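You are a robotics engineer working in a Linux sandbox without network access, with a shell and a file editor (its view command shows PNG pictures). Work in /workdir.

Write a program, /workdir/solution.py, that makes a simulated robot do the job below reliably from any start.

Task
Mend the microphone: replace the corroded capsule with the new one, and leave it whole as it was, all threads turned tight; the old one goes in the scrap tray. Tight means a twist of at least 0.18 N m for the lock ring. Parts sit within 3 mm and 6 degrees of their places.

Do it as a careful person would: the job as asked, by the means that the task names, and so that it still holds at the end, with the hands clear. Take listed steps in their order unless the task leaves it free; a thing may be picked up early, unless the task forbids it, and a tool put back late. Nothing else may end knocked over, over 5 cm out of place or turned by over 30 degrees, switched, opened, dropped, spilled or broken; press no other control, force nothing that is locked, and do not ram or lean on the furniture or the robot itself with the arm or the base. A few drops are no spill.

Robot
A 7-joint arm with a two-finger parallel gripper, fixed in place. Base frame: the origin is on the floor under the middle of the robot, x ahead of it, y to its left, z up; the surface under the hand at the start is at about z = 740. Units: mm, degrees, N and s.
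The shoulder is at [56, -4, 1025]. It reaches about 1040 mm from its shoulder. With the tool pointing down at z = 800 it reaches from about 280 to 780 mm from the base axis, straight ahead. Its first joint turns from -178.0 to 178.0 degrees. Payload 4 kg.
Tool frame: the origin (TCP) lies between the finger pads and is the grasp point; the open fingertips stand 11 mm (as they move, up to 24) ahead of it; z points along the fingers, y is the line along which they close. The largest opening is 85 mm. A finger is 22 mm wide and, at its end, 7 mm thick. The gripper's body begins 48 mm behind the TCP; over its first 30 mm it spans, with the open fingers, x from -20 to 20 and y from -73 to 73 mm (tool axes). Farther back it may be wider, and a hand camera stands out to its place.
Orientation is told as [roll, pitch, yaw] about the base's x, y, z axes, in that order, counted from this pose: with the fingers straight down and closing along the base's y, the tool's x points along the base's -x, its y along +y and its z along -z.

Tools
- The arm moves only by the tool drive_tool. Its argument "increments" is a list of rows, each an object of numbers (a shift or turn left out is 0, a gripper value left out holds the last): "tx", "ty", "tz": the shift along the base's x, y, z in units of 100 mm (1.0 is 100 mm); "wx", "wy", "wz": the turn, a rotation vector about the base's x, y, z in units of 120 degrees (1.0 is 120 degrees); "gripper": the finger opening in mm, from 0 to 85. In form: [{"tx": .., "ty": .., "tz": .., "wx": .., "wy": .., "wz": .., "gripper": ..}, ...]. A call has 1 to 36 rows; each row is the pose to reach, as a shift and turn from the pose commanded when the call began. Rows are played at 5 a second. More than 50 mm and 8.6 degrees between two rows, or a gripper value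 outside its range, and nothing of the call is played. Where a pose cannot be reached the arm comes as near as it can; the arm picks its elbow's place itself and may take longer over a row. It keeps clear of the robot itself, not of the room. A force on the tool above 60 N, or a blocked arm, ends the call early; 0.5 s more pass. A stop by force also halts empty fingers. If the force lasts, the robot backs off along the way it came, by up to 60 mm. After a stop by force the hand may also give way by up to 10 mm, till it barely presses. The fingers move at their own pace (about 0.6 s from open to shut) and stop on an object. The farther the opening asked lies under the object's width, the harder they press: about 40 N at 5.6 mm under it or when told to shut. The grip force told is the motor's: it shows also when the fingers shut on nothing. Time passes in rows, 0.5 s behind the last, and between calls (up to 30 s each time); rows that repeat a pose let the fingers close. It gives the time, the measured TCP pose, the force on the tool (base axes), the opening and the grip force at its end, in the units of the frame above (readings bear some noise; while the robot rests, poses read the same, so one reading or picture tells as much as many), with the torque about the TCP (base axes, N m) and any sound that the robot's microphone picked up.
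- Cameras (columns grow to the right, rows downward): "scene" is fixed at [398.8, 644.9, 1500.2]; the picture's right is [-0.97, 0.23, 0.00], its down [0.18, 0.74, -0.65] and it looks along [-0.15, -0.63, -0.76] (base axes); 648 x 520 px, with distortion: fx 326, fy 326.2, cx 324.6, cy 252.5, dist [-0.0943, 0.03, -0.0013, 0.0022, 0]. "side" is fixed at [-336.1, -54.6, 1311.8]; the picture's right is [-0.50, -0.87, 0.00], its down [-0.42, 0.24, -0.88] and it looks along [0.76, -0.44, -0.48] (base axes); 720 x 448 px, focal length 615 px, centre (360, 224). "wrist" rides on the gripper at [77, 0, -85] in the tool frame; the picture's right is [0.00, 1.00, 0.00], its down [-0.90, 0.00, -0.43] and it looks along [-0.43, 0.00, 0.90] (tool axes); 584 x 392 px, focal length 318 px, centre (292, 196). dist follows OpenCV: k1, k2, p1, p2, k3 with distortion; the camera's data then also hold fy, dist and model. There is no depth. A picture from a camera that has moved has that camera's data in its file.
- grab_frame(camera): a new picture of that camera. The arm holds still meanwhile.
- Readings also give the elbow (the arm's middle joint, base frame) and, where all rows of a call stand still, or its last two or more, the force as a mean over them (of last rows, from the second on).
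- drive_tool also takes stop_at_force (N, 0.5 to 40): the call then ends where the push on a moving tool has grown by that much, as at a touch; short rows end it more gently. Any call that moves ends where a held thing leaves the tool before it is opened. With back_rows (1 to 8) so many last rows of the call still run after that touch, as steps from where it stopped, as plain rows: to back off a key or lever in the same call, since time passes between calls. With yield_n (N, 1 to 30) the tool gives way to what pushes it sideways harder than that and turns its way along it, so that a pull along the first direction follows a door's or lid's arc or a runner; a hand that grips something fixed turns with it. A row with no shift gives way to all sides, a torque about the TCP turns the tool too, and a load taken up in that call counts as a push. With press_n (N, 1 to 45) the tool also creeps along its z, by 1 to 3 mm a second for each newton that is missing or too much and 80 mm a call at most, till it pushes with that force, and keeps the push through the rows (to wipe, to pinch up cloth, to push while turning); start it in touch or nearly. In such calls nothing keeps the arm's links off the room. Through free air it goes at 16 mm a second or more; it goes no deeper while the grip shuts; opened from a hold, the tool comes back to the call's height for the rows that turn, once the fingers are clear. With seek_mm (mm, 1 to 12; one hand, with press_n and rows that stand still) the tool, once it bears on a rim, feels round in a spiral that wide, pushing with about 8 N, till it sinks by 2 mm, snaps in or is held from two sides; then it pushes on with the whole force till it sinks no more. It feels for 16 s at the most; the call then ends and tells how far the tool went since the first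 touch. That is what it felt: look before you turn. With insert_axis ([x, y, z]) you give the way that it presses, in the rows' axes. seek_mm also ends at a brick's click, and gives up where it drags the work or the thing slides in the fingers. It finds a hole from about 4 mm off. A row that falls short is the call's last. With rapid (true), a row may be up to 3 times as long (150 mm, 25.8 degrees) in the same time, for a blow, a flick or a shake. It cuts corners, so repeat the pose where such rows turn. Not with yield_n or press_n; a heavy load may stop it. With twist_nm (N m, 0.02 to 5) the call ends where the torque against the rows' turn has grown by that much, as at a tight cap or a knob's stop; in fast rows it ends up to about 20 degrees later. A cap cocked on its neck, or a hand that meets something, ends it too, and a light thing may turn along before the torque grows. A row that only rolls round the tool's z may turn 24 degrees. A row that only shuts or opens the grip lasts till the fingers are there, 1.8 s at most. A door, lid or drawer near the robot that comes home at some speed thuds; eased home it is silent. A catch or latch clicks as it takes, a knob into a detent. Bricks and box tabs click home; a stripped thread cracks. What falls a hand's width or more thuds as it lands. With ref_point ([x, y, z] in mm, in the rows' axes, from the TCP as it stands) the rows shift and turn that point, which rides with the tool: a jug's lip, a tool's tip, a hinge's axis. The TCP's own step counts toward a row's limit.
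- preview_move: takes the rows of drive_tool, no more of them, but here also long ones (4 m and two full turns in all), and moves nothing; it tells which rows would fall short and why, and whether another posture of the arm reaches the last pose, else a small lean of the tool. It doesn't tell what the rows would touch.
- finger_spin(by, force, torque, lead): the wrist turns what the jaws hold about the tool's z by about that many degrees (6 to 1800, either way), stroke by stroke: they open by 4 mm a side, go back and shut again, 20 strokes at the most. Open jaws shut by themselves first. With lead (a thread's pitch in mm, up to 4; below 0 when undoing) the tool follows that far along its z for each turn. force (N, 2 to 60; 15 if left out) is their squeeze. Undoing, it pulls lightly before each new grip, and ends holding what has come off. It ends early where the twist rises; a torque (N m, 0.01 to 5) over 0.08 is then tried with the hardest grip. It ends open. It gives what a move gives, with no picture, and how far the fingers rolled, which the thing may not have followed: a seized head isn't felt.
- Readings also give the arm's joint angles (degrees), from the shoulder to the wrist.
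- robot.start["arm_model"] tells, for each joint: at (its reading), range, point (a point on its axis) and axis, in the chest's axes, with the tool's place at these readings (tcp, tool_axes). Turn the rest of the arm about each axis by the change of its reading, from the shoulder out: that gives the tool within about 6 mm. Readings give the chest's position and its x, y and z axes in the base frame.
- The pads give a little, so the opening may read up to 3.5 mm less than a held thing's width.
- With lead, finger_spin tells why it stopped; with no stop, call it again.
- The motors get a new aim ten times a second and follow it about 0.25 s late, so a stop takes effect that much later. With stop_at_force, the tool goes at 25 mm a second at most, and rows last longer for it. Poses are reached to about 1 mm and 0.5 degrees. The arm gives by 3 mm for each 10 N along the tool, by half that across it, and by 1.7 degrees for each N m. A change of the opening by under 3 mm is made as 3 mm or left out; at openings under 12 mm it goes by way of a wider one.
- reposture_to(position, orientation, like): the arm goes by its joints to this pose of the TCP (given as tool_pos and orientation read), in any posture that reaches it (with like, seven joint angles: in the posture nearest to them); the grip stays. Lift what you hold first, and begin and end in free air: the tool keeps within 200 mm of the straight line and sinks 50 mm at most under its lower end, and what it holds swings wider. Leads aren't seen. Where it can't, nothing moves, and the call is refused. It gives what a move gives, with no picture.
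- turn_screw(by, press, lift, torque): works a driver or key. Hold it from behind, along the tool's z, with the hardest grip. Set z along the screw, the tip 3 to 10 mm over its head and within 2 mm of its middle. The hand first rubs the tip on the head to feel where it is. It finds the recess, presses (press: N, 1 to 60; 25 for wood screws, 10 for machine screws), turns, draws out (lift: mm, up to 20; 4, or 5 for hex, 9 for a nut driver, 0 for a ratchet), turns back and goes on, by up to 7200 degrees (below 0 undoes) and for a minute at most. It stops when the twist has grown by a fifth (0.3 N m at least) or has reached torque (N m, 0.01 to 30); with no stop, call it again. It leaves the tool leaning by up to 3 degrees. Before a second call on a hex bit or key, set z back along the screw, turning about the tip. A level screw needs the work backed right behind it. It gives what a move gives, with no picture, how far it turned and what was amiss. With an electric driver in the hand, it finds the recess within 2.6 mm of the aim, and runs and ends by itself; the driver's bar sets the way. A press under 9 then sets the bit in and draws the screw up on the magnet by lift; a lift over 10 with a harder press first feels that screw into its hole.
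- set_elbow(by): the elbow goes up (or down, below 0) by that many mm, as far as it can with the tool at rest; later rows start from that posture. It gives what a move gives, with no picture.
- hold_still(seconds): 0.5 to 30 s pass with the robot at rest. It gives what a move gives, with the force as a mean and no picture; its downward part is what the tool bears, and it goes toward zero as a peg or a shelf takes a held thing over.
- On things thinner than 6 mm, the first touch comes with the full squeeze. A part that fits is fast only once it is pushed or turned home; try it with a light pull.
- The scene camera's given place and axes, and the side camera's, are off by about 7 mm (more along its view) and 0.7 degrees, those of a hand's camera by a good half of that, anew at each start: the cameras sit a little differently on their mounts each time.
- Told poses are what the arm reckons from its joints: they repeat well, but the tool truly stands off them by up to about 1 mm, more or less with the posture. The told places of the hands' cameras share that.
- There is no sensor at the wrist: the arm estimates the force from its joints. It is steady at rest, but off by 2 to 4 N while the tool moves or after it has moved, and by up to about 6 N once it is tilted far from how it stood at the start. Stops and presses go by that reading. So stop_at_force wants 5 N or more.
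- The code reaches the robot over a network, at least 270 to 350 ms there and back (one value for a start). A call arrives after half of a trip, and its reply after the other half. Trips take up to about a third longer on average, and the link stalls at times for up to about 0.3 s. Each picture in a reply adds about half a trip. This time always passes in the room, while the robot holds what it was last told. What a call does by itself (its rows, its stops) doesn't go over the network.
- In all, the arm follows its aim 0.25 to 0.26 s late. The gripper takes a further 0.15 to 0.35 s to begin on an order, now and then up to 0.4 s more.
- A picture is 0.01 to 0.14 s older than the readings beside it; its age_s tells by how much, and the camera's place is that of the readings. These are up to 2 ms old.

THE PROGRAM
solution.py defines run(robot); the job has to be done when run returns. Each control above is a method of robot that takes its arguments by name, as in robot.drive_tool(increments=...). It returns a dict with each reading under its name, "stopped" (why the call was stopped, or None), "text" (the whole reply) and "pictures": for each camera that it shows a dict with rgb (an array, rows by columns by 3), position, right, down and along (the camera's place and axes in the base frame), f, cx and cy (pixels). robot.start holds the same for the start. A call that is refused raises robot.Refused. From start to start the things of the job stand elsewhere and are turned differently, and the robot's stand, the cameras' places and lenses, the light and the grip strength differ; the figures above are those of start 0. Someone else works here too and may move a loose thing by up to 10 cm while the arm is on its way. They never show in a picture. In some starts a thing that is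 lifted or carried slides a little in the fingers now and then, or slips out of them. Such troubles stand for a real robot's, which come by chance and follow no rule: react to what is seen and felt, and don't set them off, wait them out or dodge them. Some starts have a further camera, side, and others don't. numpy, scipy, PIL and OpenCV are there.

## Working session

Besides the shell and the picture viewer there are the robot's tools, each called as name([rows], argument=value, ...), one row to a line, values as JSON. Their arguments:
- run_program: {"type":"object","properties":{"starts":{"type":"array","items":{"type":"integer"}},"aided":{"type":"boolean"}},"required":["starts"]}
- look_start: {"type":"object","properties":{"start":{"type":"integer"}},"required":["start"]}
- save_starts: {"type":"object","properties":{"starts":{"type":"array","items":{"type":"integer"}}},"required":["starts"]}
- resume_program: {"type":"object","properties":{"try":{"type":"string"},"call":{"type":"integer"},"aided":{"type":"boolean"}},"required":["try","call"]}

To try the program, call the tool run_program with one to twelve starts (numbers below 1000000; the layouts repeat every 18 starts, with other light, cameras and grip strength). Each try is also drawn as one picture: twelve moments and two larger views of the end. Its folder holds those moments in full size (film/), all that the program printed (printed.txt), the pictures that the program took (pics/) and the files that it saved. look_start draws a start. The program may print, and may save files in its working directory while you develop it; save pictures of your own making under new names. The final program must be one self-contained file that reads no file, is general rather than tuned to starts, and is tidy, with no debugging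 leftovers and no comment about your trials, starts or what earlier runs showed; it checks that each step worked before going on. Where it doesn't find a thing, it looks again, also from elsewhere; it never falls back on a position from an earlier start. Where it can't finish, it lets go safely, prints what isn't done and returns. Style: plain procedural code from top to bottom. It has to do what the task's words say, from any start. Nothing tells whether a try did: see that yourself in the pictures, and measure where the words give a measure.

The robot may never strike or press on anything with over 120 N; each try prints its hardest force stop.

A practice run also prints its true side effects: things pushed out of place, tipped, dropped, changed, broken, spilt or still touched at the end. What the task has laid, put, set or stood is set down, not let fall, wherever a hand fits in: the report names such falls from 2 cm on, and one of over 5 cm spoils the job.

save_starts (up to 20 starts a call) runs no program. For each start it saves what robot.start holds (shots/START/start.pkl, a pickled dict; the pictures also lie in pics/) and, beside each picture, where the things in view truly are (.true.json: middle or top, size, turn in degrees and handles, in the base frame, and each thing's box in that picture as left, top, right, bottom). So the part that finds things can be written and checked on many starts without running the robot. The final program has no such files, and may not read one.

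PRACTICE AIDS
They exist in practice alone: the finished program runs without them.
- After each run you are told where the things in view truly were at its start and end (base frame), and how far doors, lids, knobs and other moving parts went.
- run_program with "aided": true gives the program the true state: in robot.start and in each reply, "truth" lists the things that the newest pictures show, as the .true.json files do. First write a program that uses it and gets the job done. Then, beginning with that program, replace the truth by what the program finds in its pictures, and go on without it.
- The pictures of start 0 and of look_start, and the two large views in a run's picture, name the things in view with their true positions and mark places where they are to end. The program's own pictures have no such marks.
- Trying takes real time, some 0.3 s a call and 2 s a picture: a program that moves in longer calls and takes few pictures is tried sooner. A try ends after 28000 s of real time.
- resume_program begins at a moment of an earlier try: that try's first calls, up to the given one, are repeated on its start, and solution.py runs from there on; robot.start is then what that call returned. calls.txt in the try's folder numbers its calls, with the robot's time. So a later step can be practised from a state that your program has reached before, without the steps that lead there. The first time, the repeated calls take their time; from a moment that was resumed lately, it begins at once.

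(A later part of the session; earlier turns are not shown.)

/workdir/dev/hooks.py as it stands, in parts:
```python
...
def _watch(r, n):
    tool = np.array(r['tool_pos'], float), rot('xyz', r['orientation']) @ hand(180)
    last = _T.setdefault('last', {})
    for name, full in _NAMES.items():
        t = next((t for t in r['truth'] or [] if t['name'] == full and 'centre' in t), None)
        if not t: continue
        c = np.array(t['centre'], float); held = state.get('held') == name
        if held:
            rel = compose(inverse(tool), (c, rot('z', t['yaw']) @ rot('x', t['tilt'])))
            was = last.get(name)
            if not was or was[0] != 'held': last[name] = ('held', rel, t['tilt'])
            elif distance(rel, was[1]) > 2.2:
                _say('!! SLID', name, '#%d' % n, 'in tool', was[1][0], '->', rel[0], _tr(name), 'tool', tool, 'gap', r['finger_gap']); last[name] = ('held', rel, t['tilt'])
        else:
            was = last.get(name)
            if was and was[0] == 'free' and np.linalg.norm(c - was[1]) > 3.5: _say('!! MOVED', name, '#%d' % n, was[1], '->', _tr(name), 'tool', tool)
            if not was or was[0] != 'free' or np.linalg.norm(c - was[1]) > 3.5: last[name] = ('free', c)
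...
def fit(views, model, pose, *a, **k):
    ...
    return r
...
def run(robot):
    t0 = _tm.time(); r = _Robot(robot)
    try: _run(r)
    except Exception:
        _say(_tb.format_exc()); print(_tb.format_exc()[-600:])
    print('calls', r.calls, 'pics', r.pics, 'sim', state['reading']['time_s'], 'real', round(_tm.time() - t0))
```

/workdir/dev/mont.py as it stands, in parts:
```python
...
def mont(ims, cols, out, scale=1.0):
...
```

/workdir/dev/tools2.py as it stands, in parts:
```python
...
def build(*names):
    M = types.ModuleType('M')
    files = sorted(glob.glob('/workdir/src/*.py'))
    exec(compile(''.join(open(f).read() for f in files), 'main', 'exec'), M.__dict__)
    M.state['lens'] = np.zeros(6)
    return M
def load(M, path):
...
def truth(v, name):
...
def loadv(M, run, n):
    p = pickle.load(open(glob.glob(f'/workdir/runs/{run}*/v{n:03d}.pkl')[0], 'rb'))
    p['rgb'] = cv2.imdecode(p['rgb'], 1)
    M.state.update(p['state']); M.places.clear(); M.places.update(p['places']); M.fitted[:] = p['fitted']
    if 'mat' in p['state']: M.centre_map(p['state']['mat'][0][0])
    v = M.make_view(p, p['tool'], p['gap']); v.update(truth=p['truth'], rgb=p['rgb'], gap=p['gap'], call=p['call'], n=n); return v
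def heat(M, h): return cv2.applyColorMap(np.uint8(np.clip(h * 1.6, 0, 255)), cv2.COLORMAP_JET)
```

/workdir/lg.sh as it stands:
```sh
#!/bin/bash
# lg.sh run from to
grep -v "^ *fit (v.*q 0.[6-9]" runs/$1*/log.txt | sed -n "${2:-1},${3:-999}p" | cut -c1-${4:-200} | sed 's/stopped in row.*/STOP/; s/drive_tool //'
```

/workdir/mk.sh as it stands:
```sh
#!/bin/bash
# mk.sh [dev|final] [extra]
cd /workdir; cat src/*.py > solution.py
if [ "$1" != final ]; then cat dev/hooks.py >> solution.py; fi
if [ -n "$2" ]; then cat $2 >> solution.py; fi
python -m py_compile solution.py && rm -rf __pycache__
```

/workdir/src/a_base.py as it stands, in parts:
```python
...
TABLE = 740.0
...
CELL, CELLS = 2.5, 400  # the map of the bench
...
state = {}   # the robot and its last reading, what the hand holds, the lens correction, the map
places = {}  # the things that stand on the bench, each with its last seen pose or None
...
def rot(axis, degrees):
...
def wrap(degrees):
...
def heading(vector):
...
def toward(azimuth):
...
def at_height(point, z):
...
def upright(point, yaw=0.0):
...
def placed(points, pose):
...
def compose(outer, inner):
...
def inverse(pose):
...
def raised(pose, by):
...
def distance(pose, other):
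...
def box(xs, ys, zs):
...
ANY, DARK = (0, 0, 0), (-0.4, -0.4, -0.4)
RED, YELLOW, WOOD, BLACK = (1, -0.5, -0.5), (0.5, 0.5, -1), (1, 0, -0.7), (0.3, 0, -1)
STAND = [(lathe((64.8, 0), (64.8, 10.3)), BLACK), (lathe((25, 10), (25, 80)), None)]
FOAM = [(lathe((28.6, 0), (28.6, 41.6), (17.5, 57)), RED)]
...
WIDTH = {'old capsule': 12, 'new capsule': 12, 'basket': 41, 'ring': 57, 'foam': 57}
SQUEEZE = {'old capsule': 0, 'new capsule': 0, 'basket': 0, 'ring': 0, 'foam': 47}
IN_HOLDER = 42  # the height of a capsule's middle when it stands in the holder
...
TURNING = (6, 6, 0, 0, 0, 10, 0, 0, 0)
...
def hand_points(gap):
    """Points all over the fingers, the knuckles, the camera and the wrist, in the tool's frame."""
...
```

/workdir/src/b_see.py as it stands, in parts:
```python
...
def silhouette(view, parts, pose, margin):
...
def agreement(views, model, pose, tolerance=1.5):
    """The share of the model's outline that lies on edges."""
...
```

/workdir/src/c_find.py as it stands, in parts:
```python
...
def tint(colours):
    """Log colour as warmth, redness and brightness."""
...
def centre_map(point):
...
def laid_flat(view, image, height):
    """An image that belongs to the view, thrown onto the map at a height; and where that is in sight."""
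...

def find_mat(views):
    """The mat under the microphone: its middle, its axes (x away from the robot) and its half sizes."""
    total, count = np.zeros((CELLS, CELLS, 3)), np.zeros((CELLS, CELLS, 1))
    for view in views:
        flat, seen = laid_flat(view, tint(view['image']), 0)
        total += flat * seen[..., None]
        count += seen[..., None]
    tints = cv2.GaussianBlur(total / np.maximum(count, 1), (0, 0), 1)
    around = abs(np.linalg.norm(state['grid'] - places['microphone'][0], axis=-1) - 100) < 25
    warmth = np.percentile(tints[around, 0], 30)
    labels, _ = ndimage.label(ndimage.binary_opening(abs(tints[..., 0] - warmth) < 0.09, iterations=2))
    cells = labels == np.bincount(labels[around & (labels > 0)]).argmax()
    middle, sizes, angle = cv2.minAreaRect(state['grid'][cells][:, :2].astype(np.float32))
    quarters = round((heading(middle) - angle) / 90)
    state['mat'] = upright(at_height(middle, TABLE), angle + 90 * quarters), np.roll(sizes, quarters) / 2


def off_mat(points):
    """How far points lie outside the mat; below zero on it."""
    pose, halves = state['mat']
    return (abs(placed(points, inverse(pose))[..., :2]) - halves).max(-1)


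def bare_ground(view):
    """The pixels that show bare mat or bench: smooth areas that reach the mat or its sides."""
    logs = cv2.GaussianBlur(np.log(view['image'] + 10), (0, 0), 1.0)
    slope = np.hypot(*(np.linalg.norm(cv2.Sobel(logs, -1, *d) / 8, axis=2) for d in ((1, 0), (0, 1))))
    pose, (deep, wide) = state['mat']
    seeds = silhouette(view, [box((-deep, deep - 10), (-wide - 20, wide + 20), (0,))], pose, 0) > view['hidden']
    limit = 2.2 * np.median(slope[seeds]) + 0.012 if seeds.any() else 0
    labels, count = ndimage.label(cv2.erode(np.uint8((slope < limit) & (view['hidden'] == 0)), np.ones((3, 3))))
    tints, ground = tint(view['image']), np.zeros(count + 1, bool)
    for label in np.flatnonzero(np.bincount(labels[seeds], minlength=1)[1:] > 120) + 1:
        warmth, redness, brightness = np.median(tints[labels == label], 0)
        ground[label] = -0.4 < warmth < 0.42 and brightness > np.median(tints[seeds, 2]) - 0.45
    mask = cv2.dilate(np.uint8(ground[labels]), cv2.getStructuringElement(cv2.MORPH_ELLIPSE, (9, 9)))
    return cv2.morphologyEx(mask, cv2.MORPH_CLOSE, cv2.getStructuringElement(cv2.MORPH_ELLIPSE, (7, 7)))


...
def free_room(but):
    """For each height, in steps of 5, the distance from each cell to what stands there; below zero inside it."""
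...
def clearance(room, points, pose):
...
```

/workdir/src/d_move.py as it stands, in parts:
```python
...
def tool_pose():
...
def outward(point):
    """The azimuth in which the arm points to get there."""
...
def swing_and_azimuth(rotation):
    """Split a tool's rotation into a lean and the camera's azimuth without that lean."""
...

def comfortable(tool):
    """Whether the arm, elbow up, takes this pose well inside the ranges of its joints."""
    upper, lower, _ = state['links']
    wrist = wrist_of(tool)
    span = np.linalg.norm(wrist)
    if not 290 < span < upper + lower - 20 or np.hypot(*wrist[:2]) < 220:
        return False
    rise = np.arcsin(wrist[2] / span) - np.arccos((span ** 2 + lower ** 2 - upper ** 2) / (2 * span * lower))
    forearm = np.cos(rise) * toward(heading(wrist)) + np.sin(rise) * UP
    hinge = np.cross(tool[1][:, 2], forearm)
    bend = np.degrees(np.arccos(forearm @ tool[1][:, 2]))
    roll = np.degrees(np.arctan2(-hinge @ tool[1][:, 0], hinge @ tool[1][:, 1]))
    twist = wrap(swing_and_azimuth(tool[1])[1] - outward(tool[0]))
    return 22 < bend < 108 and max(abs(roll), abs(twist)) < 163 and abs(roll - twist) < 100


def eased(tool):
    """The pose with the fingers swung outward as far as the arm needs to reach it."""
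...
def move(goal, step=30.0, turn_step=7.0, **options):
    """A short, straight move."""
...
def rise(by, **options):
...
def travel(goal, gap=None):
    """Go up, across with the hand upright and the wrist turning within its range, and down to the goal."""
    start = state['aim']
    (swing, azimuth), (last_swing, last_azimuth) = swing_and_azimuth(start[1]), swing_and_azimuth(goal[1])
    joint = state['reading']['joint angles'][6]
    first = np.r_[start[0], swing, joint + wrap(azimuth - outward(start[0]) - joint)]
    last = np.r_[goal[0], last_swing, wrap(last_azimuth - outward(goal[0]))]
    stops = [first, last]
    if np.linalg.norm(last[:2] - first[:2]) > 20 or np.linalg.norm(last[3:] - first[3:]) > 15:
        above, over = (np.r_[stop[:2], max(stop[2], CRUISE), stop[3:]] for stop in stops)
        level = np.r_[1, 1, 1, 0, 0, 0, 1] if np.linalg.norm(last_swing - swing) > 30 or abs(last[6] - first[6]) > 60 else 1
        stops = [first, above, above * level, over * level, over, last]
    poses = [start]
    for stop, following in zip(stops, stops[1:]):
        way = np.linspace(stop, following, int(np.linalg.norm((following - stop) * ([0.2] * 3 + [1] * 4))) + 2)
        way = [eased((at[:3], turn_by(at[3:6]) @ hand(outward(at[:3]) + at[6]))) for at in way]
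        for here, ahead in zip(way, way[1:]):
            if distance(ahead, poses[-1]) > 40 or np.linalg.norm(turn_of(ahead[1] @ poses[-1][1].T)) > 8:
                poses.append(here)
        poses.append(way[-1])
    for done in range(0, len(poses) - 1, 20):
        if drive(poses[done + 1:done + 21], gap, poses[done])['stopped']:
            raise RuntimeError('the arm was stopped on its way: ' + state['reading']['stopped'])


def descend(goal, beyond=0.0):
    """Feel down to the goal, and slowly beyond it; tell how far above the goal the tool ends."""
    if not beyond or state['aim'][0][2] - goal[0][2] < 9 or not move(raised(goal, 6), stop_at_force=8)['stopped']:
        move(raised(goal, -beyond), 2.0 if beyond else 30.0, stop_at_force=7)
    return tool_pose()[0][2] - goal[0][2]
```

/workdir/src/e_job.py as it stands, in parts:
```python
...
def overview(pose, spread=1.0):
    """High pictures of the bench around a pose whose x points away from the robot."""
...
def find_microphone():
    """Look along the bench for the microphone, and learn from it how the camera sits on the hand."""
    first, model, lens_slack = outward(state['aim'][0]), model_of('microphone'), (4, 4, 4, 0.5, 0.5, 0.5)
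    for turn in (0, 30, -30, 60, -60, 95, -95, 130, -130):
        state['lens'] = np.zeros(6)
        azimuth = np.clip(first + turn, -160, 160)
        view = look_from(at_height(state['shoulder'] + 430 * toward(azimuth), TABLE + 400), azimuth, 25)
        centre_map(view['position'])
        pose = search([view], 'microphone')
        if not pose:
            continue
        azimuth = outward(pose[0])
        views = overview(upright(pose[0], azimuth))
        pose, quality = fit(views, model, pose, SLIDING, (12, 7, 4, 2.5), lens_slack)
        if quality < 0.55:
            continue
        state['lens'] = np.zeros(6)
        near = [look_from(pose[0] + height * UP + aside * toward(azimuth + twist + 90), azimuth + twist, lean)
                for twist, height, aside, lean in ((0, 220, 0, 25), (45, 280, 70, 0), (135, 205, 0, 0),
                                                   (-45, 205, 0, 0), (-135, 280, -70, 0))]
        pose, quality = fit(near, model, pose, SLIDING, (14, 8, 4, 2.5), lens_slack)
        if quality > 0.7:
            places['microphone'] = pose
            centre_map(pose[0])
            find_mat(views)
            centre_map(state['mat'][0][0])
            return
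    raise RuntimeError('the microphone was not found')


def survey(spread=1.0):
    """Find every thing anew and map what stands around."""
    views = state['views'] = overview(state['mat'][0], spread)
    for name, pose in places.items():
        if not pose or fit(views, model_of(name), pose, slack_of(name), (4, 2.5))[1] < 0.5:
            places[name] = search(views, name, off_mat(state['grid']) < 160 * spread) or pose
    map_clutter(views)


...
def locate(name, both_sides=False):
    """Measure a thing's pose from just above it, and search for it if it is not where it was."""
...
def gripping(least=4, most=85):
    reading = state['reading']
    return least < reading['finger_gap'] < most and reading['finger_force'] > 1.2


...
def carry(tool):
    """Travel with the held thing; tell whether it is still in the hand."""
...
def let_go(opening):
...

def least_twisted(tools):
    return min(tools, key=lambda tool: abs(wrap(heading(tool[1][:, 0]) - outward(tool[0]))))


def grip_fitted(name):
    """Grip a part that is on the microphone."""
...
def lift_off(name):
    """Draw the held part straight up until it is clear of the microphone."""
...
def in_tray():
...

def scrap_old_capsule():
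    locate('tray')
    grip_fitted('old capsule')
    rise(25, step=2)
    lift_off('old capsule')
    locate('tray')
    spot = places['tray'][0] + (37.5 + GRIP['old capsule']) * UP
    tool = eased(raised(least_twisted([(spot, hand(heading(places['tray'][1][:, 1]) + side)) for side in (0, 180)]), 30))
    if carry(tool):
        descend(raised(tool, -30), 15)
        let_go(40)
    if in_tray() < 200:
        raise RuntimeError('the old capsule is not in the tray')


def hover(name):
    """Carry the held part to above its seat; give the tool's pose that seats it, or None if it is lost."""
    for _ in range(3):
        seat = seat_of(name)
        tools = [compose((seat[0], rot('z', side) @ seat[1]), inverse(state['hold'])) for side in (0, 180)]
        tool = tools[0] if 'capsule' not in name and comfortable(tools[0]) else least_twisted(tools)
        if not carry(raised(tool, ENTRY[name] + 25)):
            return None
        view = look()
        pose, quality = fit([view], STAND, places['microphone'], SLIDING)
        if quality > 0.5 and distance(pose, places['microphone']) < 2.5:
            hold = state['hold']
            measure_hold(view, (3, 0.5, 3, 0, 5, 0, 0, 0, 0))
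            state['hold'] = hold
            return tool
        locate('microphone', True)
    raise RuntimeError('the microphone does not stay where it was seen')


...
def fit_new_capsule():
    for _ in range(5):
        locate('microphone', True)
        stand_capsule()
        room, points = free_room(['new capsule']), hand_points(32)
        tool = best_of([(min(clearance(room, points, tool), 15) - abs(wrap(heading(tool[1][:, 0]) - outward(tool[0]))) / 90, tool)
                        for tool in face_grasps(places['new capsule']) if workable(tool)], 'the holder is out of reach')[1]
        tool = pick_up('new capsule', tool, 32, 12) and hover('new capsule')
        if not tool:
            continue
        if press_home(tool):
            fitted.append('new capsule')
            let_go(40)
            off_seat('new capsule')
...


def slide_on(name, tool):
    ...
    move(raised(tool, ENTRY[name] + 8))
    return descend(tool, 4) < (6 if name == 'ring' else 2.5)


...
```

```bash
cd /workdir && ./lg.sh 019_start3 1 175 190 | grep -v "> locate\|> survey\|< best_of"
```

```text
> find_microphone #0 t0
  search microphone <[ 191.3 -515.   740. ] yaw 0.0 tilt 0.0> [0.74, 0.74, 0.28, 0.23, 0.09] T [193.0, -520.0, 783.0] y-178.0 t0
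< find_microphone None [-0.1 -5.3 -8.3 -0.1 -0.   0.1] (<[ 223.7 -536.6  740. ] yaw -90.0 tilt 0.0>, [183.8 201.2])
  search holder <[  54.8 -628.8  740. ] yaw 115.0 tilt 0.0> [0.94, 0.94] T [55.0, -629.0, 749.0] y-155.0 t0
  search tray <[ 373.4 -633.8  740. ] yaw -179.9 tilt 0.0> [0.76, 0.76] 
  search new capsule <[  49.6 -693.5  749. ] yaw 13.5 tilt 69.8> [0.74, 0.73, 0.37, 0.35, 0.35] T [48.0, -685.0, 753.0] y13.0 t107
> stand_capsule #27 t56
  < locate (v13, v14) <[  49.5 -693.2  749. ] yaw 14.1 tilt 69.6> T [48.0, -685.0, 753.0] y13.0 t107
    < descend 0.40
  < close_on True hold <[ 0.1 -0.  16.8] yaw 105.0 tilt 69.6> world <[  50.4 -692.8  749. ] yaw 14.5 tilt 69.7> T [48.0, -685.0, 753.0] y13.0 t107 gap 33.40 53.30
  > set_down <[ 173.6 -661.6  765.8] yaw -0.8 tilt 0.0> 46 #37 t83
      #42 {'stop_at_force': 7} t 98.50 [173.2, -662.5, 765.5] F [-0.1, 0.9, 0.6] Mz 0.11 gap 33.40 52.80 [] STOP
    < descend -0.26
    !! SLID new capsule #43 in tool [ 8.3  2.1 13. ] -> [ 8.8  2.4 15.5] T [182.0, -665.0, 750.0] y-106.0 t100 tool <[ 173.2 -662.4  765.5] yaw -1.1 tilt 0.2> gap 46.40
  < locate (v16, v17) <[ 172.9 -662.4  749. ] yaw -106.2 tilt 77.7> T [182.0, -665.0, 750.0] y-106.0 t100
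  < locate (v18) <[  54.3 -627.7  740. ] yaw 114.0 tilt 0.0> T [55.0, -627.0, 749.0] y-156.0 t0
    < descend -0.52
  < close_on True hold <[-6.5 -0.  18.2] yaw 90.0 tilt 47.3> world <[ 172.7 -663.   749. ] yaw -105.2 tilt 77.7> T [182.0, -666.0, 751.0] y-106.0 t100 gap 32.70 52.30
  < measure_hold None hold <[-5.3  0.5 18.2] yaw 90.7 tilt 43.5> world <[  55.5 -628.   815.9] yaw -100.0 tilt 4.1> T [54.0, -628.0, 807.0] y-100.0 t2
    #63 {'stop_at_force': 7} t 143.10 [70.5, -630.4, 791.8] F [-0.9, 1.9, 0.9] Mz 0.15 gap 32.70 52.70 [] STOP
  < descend 0.26
  < locate (v21) <[  52.8 -628.   782. ] yaw -101.0 tilt 0.4> T [54.0, -628.0, 773.0] y-99.0 t0
> take_off foam #68 t153
  < locate (v25) <[ 192.4 -520.3  740. ] yaw 0.0 tilt 0.0> T [193.0, -520.0, 783.0] y-178.0 t0
    < descend -0.30
  < close_on True hold <[ 0.  -0.  31.9] yaw -75.7 tilt 0.0> world <[ 192.3 -520.3  833.8] yaw 0.1 tilt 0.1> T [192.0, -521.0, 863.0] y-178.0 t0 gap 56.60 46.20
  > set_down <[ 323.7 -516.6  772. ] yaw -63.0 tilt 0.0> 79 #81 t180
      #84 {'stop_at_force': 7} t 186.70 [324.3, -517.0, 771.5] F [1.1, -0.8, 0.2] Mz 0.15 gap 56.60 46.70 [] STOP
    < descend -0.50
> take_off ring #86 t190
  < locate (v29) <[ 192.3 -520.3  740. ] yaw 0.0 tilt 0.0> T [193.0, -520.0, 783.0] y-178.0 t0
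    < descend 0.20
  < close_on True hold <[ 0.   0.  24.1] yaw -75.8 tilt 0.0> world <[ 193.1 -520.1  812.4] yaw -0.2 tilt 0.1> T [193.0, -520.0, 820.0] y-178.0 t0 gap 56.60 52.20
  > unscrew #98 t214
    #99 {} t 215.40 [193.1, -520.0, 836.5] F [0.7, 5.1, 14.9] Mz -0.10 gap 56.60 52.20 [] 
    #100 {} t 218.20 [193.0, -520.0, 836.7] F [-0.7, 6.1, 15.0] Mz 0.04 gap 56.60 52.80 [] 
    #102 finger_spin {'by': -1800, 'force': 30, 'lead': -1} t 294.80 [193.0, -520.0, 839.1] F [1.3, -0.2, -0.3] Mz 0.08 gap 71.10 0.00 ['fingers rolled: -860.0'] 
    #103 finger_spin {'by': -1800, 'force': 30, 'lead': -1} t 314.50 [192.6, -520.3, 845.3] F [0.1, 0.2, -2.1] Mz -0.04 gap 56.60 52.50 ['fingers rolled: -180.0'] it has come off its thread 
  > set_down <[ 103.7 -416.6  764. ] yaw -84.0 tilt 0.0> 79 #104 t319
      #108 {'stop_at_force': 7} t 331.50 [103.9, -417.0, 765.6] F [0.7, -0.5, 0.7] Mz 0.18 gap 56.60 53.10 [] STOP
    < descend 1.60
> take_off basket #110 t335
  < locate (v33) <[ 192.4 -520.6  740. ] yaw 0.0 tilt 0.0> T [193.0, -520.0, 783.0] y-178.0 t0
    < descend 0.10
  < close_on True hold <[ 0.2  0.  46. ] yaw -75.7 tilt 0.0> world <[ 192.5 -520.   820.1] yaw 0.1 tilt 0.1> T [193.0, -521.0, 850.0] y-178.0 t0 gap 41.00 52.20
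  > set_down <[ 183.7 -656.6  786. ] yaw -79.3 tilt 0.0> 63 #123 t361
      #126 {'stop_at_force': 7} t 368.10 [184.2, -657.5, 786.2] F [1.0, 0.0, -0.1] Mz 0.15 gap 41.00 52.70 [] STOP
    < descend 0.20
> scrap_old_capsule #128 t371
  < locate (v34) <[ 374.2 -635.7  740. ] yaw -180.0 tilt 0.0> T [375.0, -635.0, 751.0] y180.0 t0
  < locate (v35) <[ 192.5 -520.5  740. ] yaw -0.1 tilt 0.0> T [193.0, -520.0, 783.0] y-178.0 t0
    < descend -0.60
  < close_on True hold <[-0.   0.   9.9] yaw 0.0 tilt 0.0> world <[ 192.4 -520.2  849.9] yaw 0.1 tilt 0.3> T [193.0, -520.0, 842.0] y0.0 t0 gap 12.20 52.80
  #137 {} t 391.60 [192.4, -520.8, 885.5] F [0.0, -0.8, -2.0] Mz -0.09 gap 12.20 52.50 ['heard: pop'] 
  < locate (v36) <[ 373.8 -635.6  740. ] yaw 180.0 tilt 0.0> T [375.0, -635.0, 751.0] y180.0 t0
    #143 {'stop_at_force': 7} t 405.00 [374.3, -636.3, 787.5] F [-0.1, -1.0, 0.5] Mz 0.15 gap 12.20 52.40 [] STOP
  < descend 0.00
  !! SLID old capsule #144 in tool [ 0.5  0.2 18.5] -> [ 0.8 -7.8 19.5] T [382.0, -637.0, 768.0] y-89.0 t17 tool <[ 374.2 -636.2  787.5] yaw -90.1 tilt 0.1> gap 40.30
  > in_tray #145 t409
    < locate (v37) <[ 375.2 -636.3  740. ] yaw -179.9 tilt 0.0> T [376.0, -636.0, 751.0] y-180.0 t0
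  < in_tray 937.50 T [406.0, -635.0, 761.0] y-88.0 t70
> fit_new_capsule #147 t412
  < locate (v38, v39) <[ 192.  -519.6  740. ] yaw 1.2 tilt 0.0> T [193.0, -520.0, 783.0] y-179.0 t0
  > stand_capsule #152 t425
    < locate (v40) <[  52.2 -628.   782. ] yaw -103.1 tilt 1.2> T [54.0, -628.0, 773.0] y-99.0 t0
    < descend 0.00
  < close_on True hold <[ 0. -0. 10.] yaw 0.0 tilt 1.2> world <[  52.  -627.6  781.7] yaw -99.0 tilt 1.5> T [52.0, -627.0, 773.0] y-99.0 t0 gap 12.20 53.20
  > hover new capsule #159 t439
    < measure_hold None hold <[0.8 0.8 8.9] yaw 0.0 tilt 1.6> world <[ 192.7 -520.5  886.1] yaw 1.3 tilt 0.8> T [192.0, -520.0, 877.0] y1.0 t1
  < hover <[ 192.  -519.4  859.9] yaw 1.2 tilt 1.2>
  > press_home <[ 192.  -519.4  859.9] yaw 1.2 tilt 1.2> #162 t446
      #164 {'stop_at_force': 7} t 449.80 [192.5, -518.6, 869.0] F [0.7, -0.1, 0.2] Mz -0.06 gap 12.20 52.70 [] STOP
    < descend -0.95
    #165 {'press_n': 22} t 452.60 [192.8, -518.6, 864.4] F [-0.3, 5.8, 21.0] Mz 0.15 gap 12.20 52.80 [] 
    #166 {'press_n': 33} t 455.60 [193.3, -519.0, 859.2] F [-1.8, 8.4, 32.1] Mz 0.16 gap 12.20 52.90 ['heard: snap'] 
  < press_home True T [193.0, -520.0, 841.0] y1.0 t1
  > off_seat new capsule #169 t460
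    < locate (v43, v44) <[ 192.1 -519.6  740. ] yaw 0.0 tilt 0.0> T [193.0, -520.0, 783.0] y-179.0 t0
  < off_seat (1.13, 0.76) T [193.0, -520.0, 841.0] y1.0 t1
> put_back basket #174 t469
  < locate (v45) <[ 183.1 -657.   740. ] yaw -3.4 tilt 0.0> T [184.0, -657.0, 770.0] y179.0 t0
    < descend -0.40
  < close_on True hold <[ 0.1 -0.  45.9] yaw -76.0 tilt 0.0> world <[ 183.2 -657.2  739.7] yaw -3.4 tilt 0.1> T [183.0, -657.0, 770.0] y179.0 t0 gap 40.70 53.00
  > hover basket #181 t483
    < measure_hold None hold <[-0.   0.8 44.9] yaw -76.0 tilt 2.8> world <[ 191.4 -519.8  893.1] yaw -0.1 tilt 2.8> T [192.0, -519.0, 922.0] y-177.0 t0
  < hover <[ 192.1 -519.5  865.9] yaw -76.0 tilt 0.0>
  > slide_on basket <[ 192.1 -519.5  865.9] yaw -76.0 tilt 0.0> #183 t486
    < descend -0.31
  < slide_on True T [193.0, -520.0, 850.0] y-178.0 t0
  > off_seat basket #188 t496
    < locate (v48, v49) <[ 192.  -519.6  740. ] yaw 0.0 tilt 0.0> T [193.0, -520.0, 783.0] y-179.0 t0
  < off_seat (0.71, 0.76) T [193.0, -520.0, 850.0] y-178.0 t0
> put_back ring #193 t508
  < locate (v50) <[ 103.1 -417.9  740. ] yaw -8.4 tilt 0.0> T [104.0, -418.0, 748.0] y-6.0 t0
    < descend 0.20
  < close_on True hold <[ 0.  -0.  24.1] yaw -75.7 tilt 0.0> world <[ 103.1 -418.2  740.5] yaw -8.3 tilt 0.1> T [103.0, -418.0, 748.0] y-6.0 t0 gap 56.60 52.80
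  > hover ring #200 t522
    < measure_hold None hold <[ 0.2  0.6 24.6] yaw -75.7 tilt 0.7> world <[ 191.5 -519.6  904.3] yaw 0.1 tilt 0.8> T [192.0, -519.0, 912.0] y3.0 t0
  < hover <[ 192.  -519.6  836.1] yaw -75.7 tilt 0.0>
  > slide_on ring <[ 192.  -519.6  836.1] yaw -75.7 tilt 0.0> #202 t526
      #205 {'stop_at_force': 7} t 532.90 [192.6, -519.9, 839.2] F [1.1, -0.5, -0.7] Mz 0.20 gap 56.60 52.50 [] STOP
    < descend 3.10
  < slide_on True T [193.0, -520.0, 823.0] y3.0 t0
  > screw_tight #205 t533
    #206 finger_spin {'by': 900, 'force': 20, 'lead': 1, 'torque': 0.25} t 595.80 [192.7, -519.2, 836.8] F [0.6, -1.3, -0.6] Mz 0.03 gap 71.10 0.10 ['fingers rolled: 900.0'] 
    #207 finger_spin {'by': 900, 'force': 20, 'lead': 1, 'torque': 0.25} t 623.00 [192.0, -519.2, 836.5] F [-0.2, -0.7, -0.4] Mz 0.01 gap 71.40 0.10 ['fingers rolled: 164.0'] the twist at th
    #210 {'twist_nm': 0.3} t 627.20 [191.8, -519.1, 836.4] F [-0.6, -1.8, 0.0] Mz -0.01 gap 57.80 51.60 [] STOP
  > off_seat ring #213 t632
    < locate (v53, v54) <[ 192.  -519.7  740. ] yaw 0.0 tilt 0.0> T [193.0, -520.0, 783.0] y179.0 t0
    fit (v53, v54) moved [ 0.2  0.2 -0.4] turn [-0.3 -0.8  0. ] q 0.56
  < off_seat (0.46, 0.56) T [193.0, -520.0, 820.0] y-16.0 t0
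> put_back foam #218 t643
  < locate (v55) <[ 323.7 -517.3  740. ] yaw 12.7 tilt 0.0> T [325.0, -517.0, 768.0] y-165.0 t0
    < descend -0.20
  < close_on True hold <[-0.   0.  32.1] yaw -75.7 tilt 0.1> world <[ 323.8 -517.3  741.1] yaw 12.5 tilt 0.4> T [324.0, -517.0, 768.0] y-164.0 t0 gap 46.70 4.00
  > hover foam #225 t656
      fit (v57) moved [-18.8   0.7  35.4] turn [ 0.  -9.6  0. ] q 0.52
    < measure_hold None hold <[-18.8   0.7  67.5] yaw -75.9 tilt 9.6> world <[ 186.6 -502.2  869.3] yaw 0.2 tilt 9.3> T [192.0, -520.0, 932.0] y-177.0 t0
  < hover <[ 192.  -519.7  866.1] yaw -75.7 tilt 0.1>
  > slide_on foam <[ 192.  -519.7  866.1] yaw -75.7 tilt 0.1> #227 t659
      !! SLID foam #229 in tool [ 0.1 -0.3  4.9] -> [-0.4  0.1  2.8] T [192.0, -519.0, 902.0] y-177.0 t0 tool <[ 192.2 -519.4  904.8] yaw -75.6 tilt 0.2> gap 56.20
      #229 {'stop_at_force': 8} t 663.10 [192.2, -519.4, 904.8] F [1.3, -0.1, 0.2] Mz 0.01 gap 56.20 50.10 [] STOP
    < descend 38.67
  < slide_on False T [192.0, -519.0, 902.0] y-177.0 t0
  > set_down <[ 323.7 -516.6  772. ] yaw -63.0 tilt 0.0> 79 #230 t665
      #233 {'stop_at_force': 7} t 671.90 [323.5, -516.5, 771.0] F [0.9, -0.4, 1.0] Mz 0.08 gap 56.60 52.50 [] STOP
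    < descend -1.00
  < locate (v58) <[ 322.6 -516.6  740. ] yaw 12.7 tilt 0.0> T [323.0, -516.0, 768.0] y-164.0 t0
    < descend -0.70
  < close_on True hold <[-0.1  0.  32. ] yaw -75.8 tilt 0.1> world <[ 322.5 -516.4  740.5] yaw 12.8 tilt 0.1> T [323.0, -517.0, 768.0] y-164.0 t0 gap 47.50 3.80
  > hover foam #242 t686
      fit (v60) moved [-15.    0.6  30.6] turn [ 0. -8.  0.] q 0.51
    < measure_hold None hold <[-15.1   0.6  62.6] yaw -75.9 tilt 7.9> world <[ 187.4 -505.7  874.1] yaw 0.0 tilt 7.9> T [192.0, -521.0, 933.0] y-177.0 t0
  < hover <[ 192.  -519.8  866. ] yaw -75.8 tilt 0.1>
  > slide_on foam <[ 192.  -519.8  866. ] yaw -75.8 tilt 0.1> #244 t689
      #246 {'stop_at_force': 8} t 692.50 [192.2, -519.7, 905.7] F [0.0, -0.1, -1.1] Mz 0.03 gap 56.20 44.90 [] STOP
    < descend 39.73
  < slide_on False T [193.0, -521.0, 904.0] y-177.0 t1
  !! SLID foam #247 in tool [ 0.9 -0.4  3.7] -> [ 1.4 -0.1  1.4] T [193.0, -521.0, 971.0] y-177.0 t1 tool <[ 192.6 -519.7  972.4] yaw -75.9 tilt 0.2> gap 56.60
```

```bash
cd /workdir/dev && cat > t9.py <<'EOF'
from tools2 import *
M=build(); ims=[]
for run in ('019_start2','019_start8','019_start3','014'):
    views=[loadv(M,run,n) for n in (2,3,4)]
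    late=loadv(M,run,11); M.centre_map(M.places['microphone'][0])
    tot=np.zeros((400,400,3));cnt=np.zeros((400,400,1)); rgb=np.zeros((400,400,3))
    for v in views:
        f,s=M.laid_flat(v,M.tint(v['image']),0); tot+=f*s[...,None]; cnt+=s[...,None]; rgb+=M.laid_flat(v,v['image'],0)[0]*s[...,None]
    t=tot/np.maximum(cnt,1)
    ims+= [np.uint8(rgb/np.maximum(cnt,1))[...,::-1].copy(), M.heat(M,(t[...,0]+0.4)*160) if 0 else cv2.applyColorMap(np.uint8(np.clip((t[...,0]+0.4)*255,0,255)),cv2.COLORMAP_JET)]
mont(ims,4,'/workdir/v/m.png')
EOF
python t9.py
```

```text
(no output)
```

View /workdir/v/m.png

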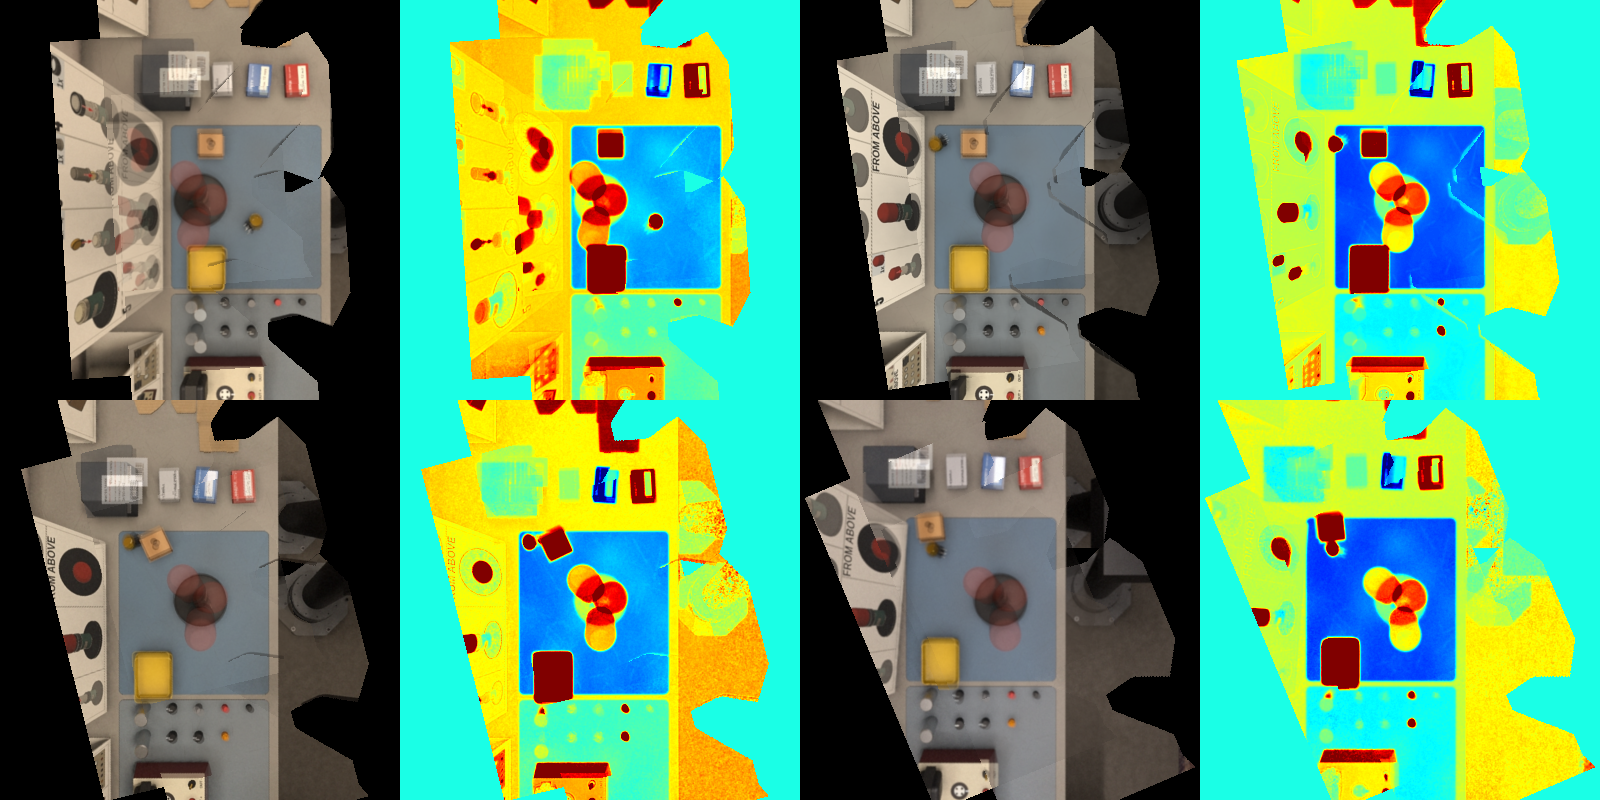

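```bash
cd /workdir && python - <<'EOF'
p='src/c_find.py'; s=open(p).read()
i=s.index('def find_mat(views):'); j=s.index('def bare_ground(view):')
s=s[:i]+'''def find_mat(views):
    """The pose of the blue mat under the microphone, with its x pointing away from the robot."""
    warmth = np.full((CELLS, CELLS), np.inf, np.float32)
    for view in views:
        flat, seen = laid_flat(view, cv2.GaussianBlur(tint(view['image'])[..., 0], (0, 0), 1.5), 0)
        warmth[seen] = np.minimum(warmth, flat)[seen]
    middle = state['grid'][CELLS // 2, CELLS // 2]
    apart = np.linalg.norm(state['grid'] - middle, axis=-1)
    usual = np.percentile(warmth[abs(apart - 100) < 25], 25)
    blue = np.where(warmth < np.inf, np.clip((usual + 0.1 - warmth) / 0.05, -1, 1), 0).astype(np.float32)
    choices = []
    for yaw in outward(middle) + np.arange(-60, 61, 4):
        outside = (abs(placed(state['grid'], inverse(upright(middle, yaw)))[..., :2]) - MAT_HALVES).max(-1)
        score = cv2.filter2D(blue, -1, np.float32(-np.sign(outside) * (outside < 30)), borderType=cv2.BORDER_CONSTANT)
        score[apart > 260] = 0
        choices.append((score.max(), upright(state['grid'].reshape(-1, 3)[score.argmax()], yaw)))
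    return fit(views, MAT, max(choices, key=lambda choice: choice[0])[1], TURNING, (10, 6, 4, 2.5))[0]


def off_mat(points):
    """How far points lie outside the mat; below zero on it."""
    return (abs(placed(points, inverse(state['mat']))[..., :2]) - MAT_HALVES).max(-1)


'''+s[j:]
s=s.replace("""    pose, (deep, wide) = state['mat']
    seeds = silhouette(view, [box((-deep, deep - 10), (-wide - 20, wide + 20), (0,))], pose, 0) > view['hidden']""","""    deep, wide = MAT_HALVES
    seeds = silhouette(view, [box((-deep, deep - 10), (-wide - 20, wide + 20), (0,))], state['mat'], 0) > view['hidden']""")
s=s.replace("""    pose, (deep, wide) = state['mat']
    back, side, _ = np.moveaxis(placed(state['grid'], inverse(pose)), -1, 0)""","""    deep, wide = MAT_HALVES
    back, side, _ = np.moveaxis(placed(state['grid'], inverse(state['mat'])), -1, 0)""")
open(p,'w').write(s)
p='src/a_base.py'; s=open(p).read()
s=s.replace("RED, YELLOW, WOOD, BLACK = (1, -0.5, -0.5), (0.5, 0.5, -1), (1, 0, -0.7), (0.3, 0, -1)\n","RED, YELLOW, BLUE, WOOD, BLACK = (1, -0.5, -0.5), (0.5, 0.5, -1), (-1, 0, 0.7), (1, 0, -0.7), (0.3, 0, -1)\nMAT_HALVES = (187, 203)\nMAT = [(box((-1, 1), (-1, 1), (0,)) * (*MAT_HALVES, 0), BLUE)]\n")
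open(p,'w').write(s)
p='src/e_job.py'; s=open(p).read()
s=s.replace("""            find_mat(views)
            centre_map(state['mat'][0][0])""","""            state['mat'] = find_mat(views)
            centre_map(state['mat'][0])""").replace("overview(state['mat'][0], spread)","overview(state['mat'], spread)")
open(p,'w').write(s)
p='dev/tools2.py'; s=open(p).read()
s=s.replace("    if 'mat' in p['state']: M.centre_map(p['state']['mat'][0][0])","    if 'mat' in p['state']:\n        if isinstance(M.state['mat'][0], tuple): M.state['mat'] = M.state['mat'][0]\n        M.centre_map(M.state['mat'][0])")
s=s.replace("    M.state['lens'] = np.zeros(6)\n","    M.state.update(lens=np.zeros(6), held=None, shoulder=np.array([56., -4, 1025]))\n")
open(p,'w').write(s)
EOF
sed -i "s/centre_map(state\['mat'\]\[0\]\[0\])/state['mat'] = state['mat'][0] if isinstance(state['mat'][0], tuple) else state['mat']; centre_map(state['mat'][0])/" dev/resume.py
cd dev && cat > t9.py <<'EOF'
from tools2 import *
import time
np.set_printoptions(precision=1,suppress=True)
M=build()
for run in ('019_start2','019_start8','019_start3','014','016'):
    views=[loadv(M,run,n) for n in (2,3,4)]
    late=loadv(M,run,11); M.centre_map(M.places['microphone'][0]); t=time.time()
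    p=M.find_mat(views); print(run,p[0],round(M.heading(p[1][:,0]),1),round(M.agreement(views,M.MAT,p),2),round(time.time()-t,1))
    best=max(((M.fit(views,[(M.box((-a,a),(-b,b),(0,)),M.BLUE)],p,M.TURNING)[1],a,b) for a in range(183,191,1) for b in range(200,207,1)))
    print(best)
for s in (1,2,3,4,5,6,7,8,11):
    M.state['lens']=np.zeros(6)
    views=[load(M,f'/workdir/runs/011_start{s}/x_s{i}.pkl') for i in range(3)]
    t=next(truth(v,'studio microphone') for v in views if truth(v,'studio microphone')); M.centre_map(np.array(t['centre'],float))
    p=M.find_mat(views); tr=next(truth(v,'scrap tray') for v in views if truth(v,'scrap tray'))
    print(s,p[0],round(M.heading(p[1][:,0]),1),round(M.agreement(views,M.MAT,p),2), M.placed(np.array(tr['centre'],float),M.inverse(p)))
EOF
python t9.py
```

```text
019_start2 [ 122.1 -537.1  740. ] -89.9 0.75 0.7
(np.float64(0.8564358716257654), 188, 205)
019_start8 [ 173.  -587.8  740. ] -90.1 0.63 0.7
(np.float64(0.7901563285047069), 188, 205)
019_start3 [ 221.6 -536.8  740. ] -89.9 0.67 0.7
(np.float64(0.8465977190933052), 188, 205)
014 [ 221.6 -436.4  740. ] -90.1 0.63 0.6
(np.float64(0.7766720614003855), 188, 205)
016 [ 122.3 -537.3  740. ] -89.9 0.73 0.6
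(np.float64(0.8553011666390504), 188, 205)
1 [ 394.9 -286.1  740. ] -44.9 0.74 [104.3 147.7  11. ]
2 [ 119.1 -534.1  740. ] -90.4 0.61 [ 99.8 156.7  11. ]
3 [ 221.2 -530.7  740. ] -89.8 0.49 [104.8 153.4  11. ]
4 [ 469.7 -364.3  740. ] -45.1 0.48 [ 94.6 150.4  11. ]
5 [ 351.3 -247.7  740. ] -45.5 0.54 [109.8 152.5  11. ]
6 [ 536.1 -360.   740. ] -45.3 0.55 [100.2 151.1  11. ]
7 [ 499.8 -187.   740. ] -44.6 0.51 [100.2 153.6  11. ]
8 [ 174.  -593.2  740. ] -89.8 0.42 [ 92.3 150.7  11. ]
11 [ 468.1 -219.8  740. ] -44.9 0.62 [ 98.7 148.8  11. ]
```

```bash
cd /workdir && python - <<'EOF'
p='src/a_base.py'; s=open(p).read()
s=s.replace("MAT_HALVES = (187, 203)","MAT_HALVES = (188, 205)").replace("'foam': 47}","'foam': 50}")
open(p,'w').write(s)
p='src/d_move.py'; s=open(p).read()
i=s.index('def descend(')
s=s[:i]+'''def descend(goal, beyond=0.0):
    """Feel down to the goal, and slowly beyond it, passing brief jolts; tell how far above it the tool ends."""
    touched = np.inf
    for _ in range(6):
        slow = beyond and state['aim'][0][2] - goal[0][2] < 9
        stopped = move(raised(goal, -beyond if slow else 6 * (beyond > 0)), 2 if slow else 30, stop_at_force=7)['stopped']
        above = tool_pose()[0][2] - goal[0][2]
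        if stopped and (above < 2 or touched - above < 1) or not stopped and (slow or not beyond):
            break
        touched = above if stopped else touched
    return above
'''
open(p,'w').write(s)
p='src/e_job.py'; s=open(p).read()
s=s.replace("reading['finger_force'] > 1.2","reading['finger_force'] > 0.8")
i=s.index('def scrap_old_capsule():'); j=s.index('def hover(name):')
s=s[:i]+'''def lay_in_tray(tilts, height):
    """Set the held capsule down in the tray so that it comes to lie along it."""
    locate('tray')
    room, points, choices = free_room(['tray']), hand_points(40), []
    for side in (-90, 90):
        for tilt in tilts:
            rotation = places['tray'][1] @ rot('xz', (tilt, side))
            disc = places['tray'][0] - 22 * toward(heading(rotation[:, 2])) + 33 * rotation[:, 2]
            tool = eased(raised(compose((at_height(disc, TABLE + height), rotation), inverse(state['hold'])), 30))
            choices.append((min(clearance(room, points, raised(tool, -30)), 20) - abs(twist_of(tool)) / 20, tool))
    tool = max(choices, key=lambda choice: choice[0])[1]
    if carry(tool):
        descend(raised(tool, -30), 15)
        let_go(40)


def scrap_old_capsule():
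    grip_fitted('old capsule')
    rise(25, step=2)
    lift_off('old capsule')
    lay_in_tray((-12, 12), 37)
    if in_tray() < 200:
        raise RuntimeError('the old capsule is not in the tray')


'''+s[j:]
s=s.replace("""def least_twisted(tools):
    return min(tools, key=lambda tool: abs(wrap(heading(tool[1][:, 0]) - outward(tool[0]))))""","""def least_twisted(tools):
    return min(tools, key=lambda tool: abs(twist_of(tool)))""")
s=s.replace("abs(wrap(heading(tool[1][:, 0]) - outward(tool[0]))) / 90","abs(twist_of(tool)) / 90")
s=s.replace("    return descend(tool, 4) < (6 if name == 'ring' else 2.5)","    return descend(tool, 8) < (6 if name == 'ring' else 2.5)")
open(p,'w').write(s)
p='src/d_move.py'; s=open(p).read()
s=s.replace('''def comfortable(tool):''','''def twist_of(tool):
    """How far the camera is turned from pointing away from the robot."""
    return wrap(swing_and_azimuth(tool[1])[1] - outward(tool[0]))


def comfortable(tool):''')
s=s.replace("    twist = wrap(swing_and_azimuth(tool[1])[1] - outward(tool[0]))\n    return 22","    twist = twist_of(tool)\n    return 22")
s=s.replace("""    (swing, azimuth), (last_swing, last_azimuth) = swing_and_azimuth(start[1]), swing_and_azimuth(goal[1])
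    joint = state['reading']['joint angles'][6]
    first = np.r_[start[0], swing, joint + wrap(azimuth - outward(start[0]) - joint)]
    last = np.r_[goal[0], last_swing, wrap(last_azimuth - outward(goal[0]))]""","""    swing, last_swing = swing_and_azimuth(start[1])[0], swing_and_azimuth(goal[1])[0]
    joint = state['reading']['joint angles'][6]
    first = np.r_[start[0], swing, joint + wrap(twist_of(start) - joint)]
    last = np.r_[goal[0], last_swing, twist_of(goal)]""")
open(p,'w').write(s)
p='dev/hooks.py'; s=open(p).read()
s=s.replace("elif distance(rel, was[1]) > 2.2:","elif distance(rel, was[1]) > 2.2 and r['finger_force'] > 0.8 or r['finger_force'] <= 0.8 and distance(rel, was[1]) > 15:")
s=s.replace("print(_tb.format_exc()[-600:])","print(_tb.format_exc()[-120:])")
open(p,'w').write(s)
EOF
./mk.sh dev
```

```text
(no output)
```

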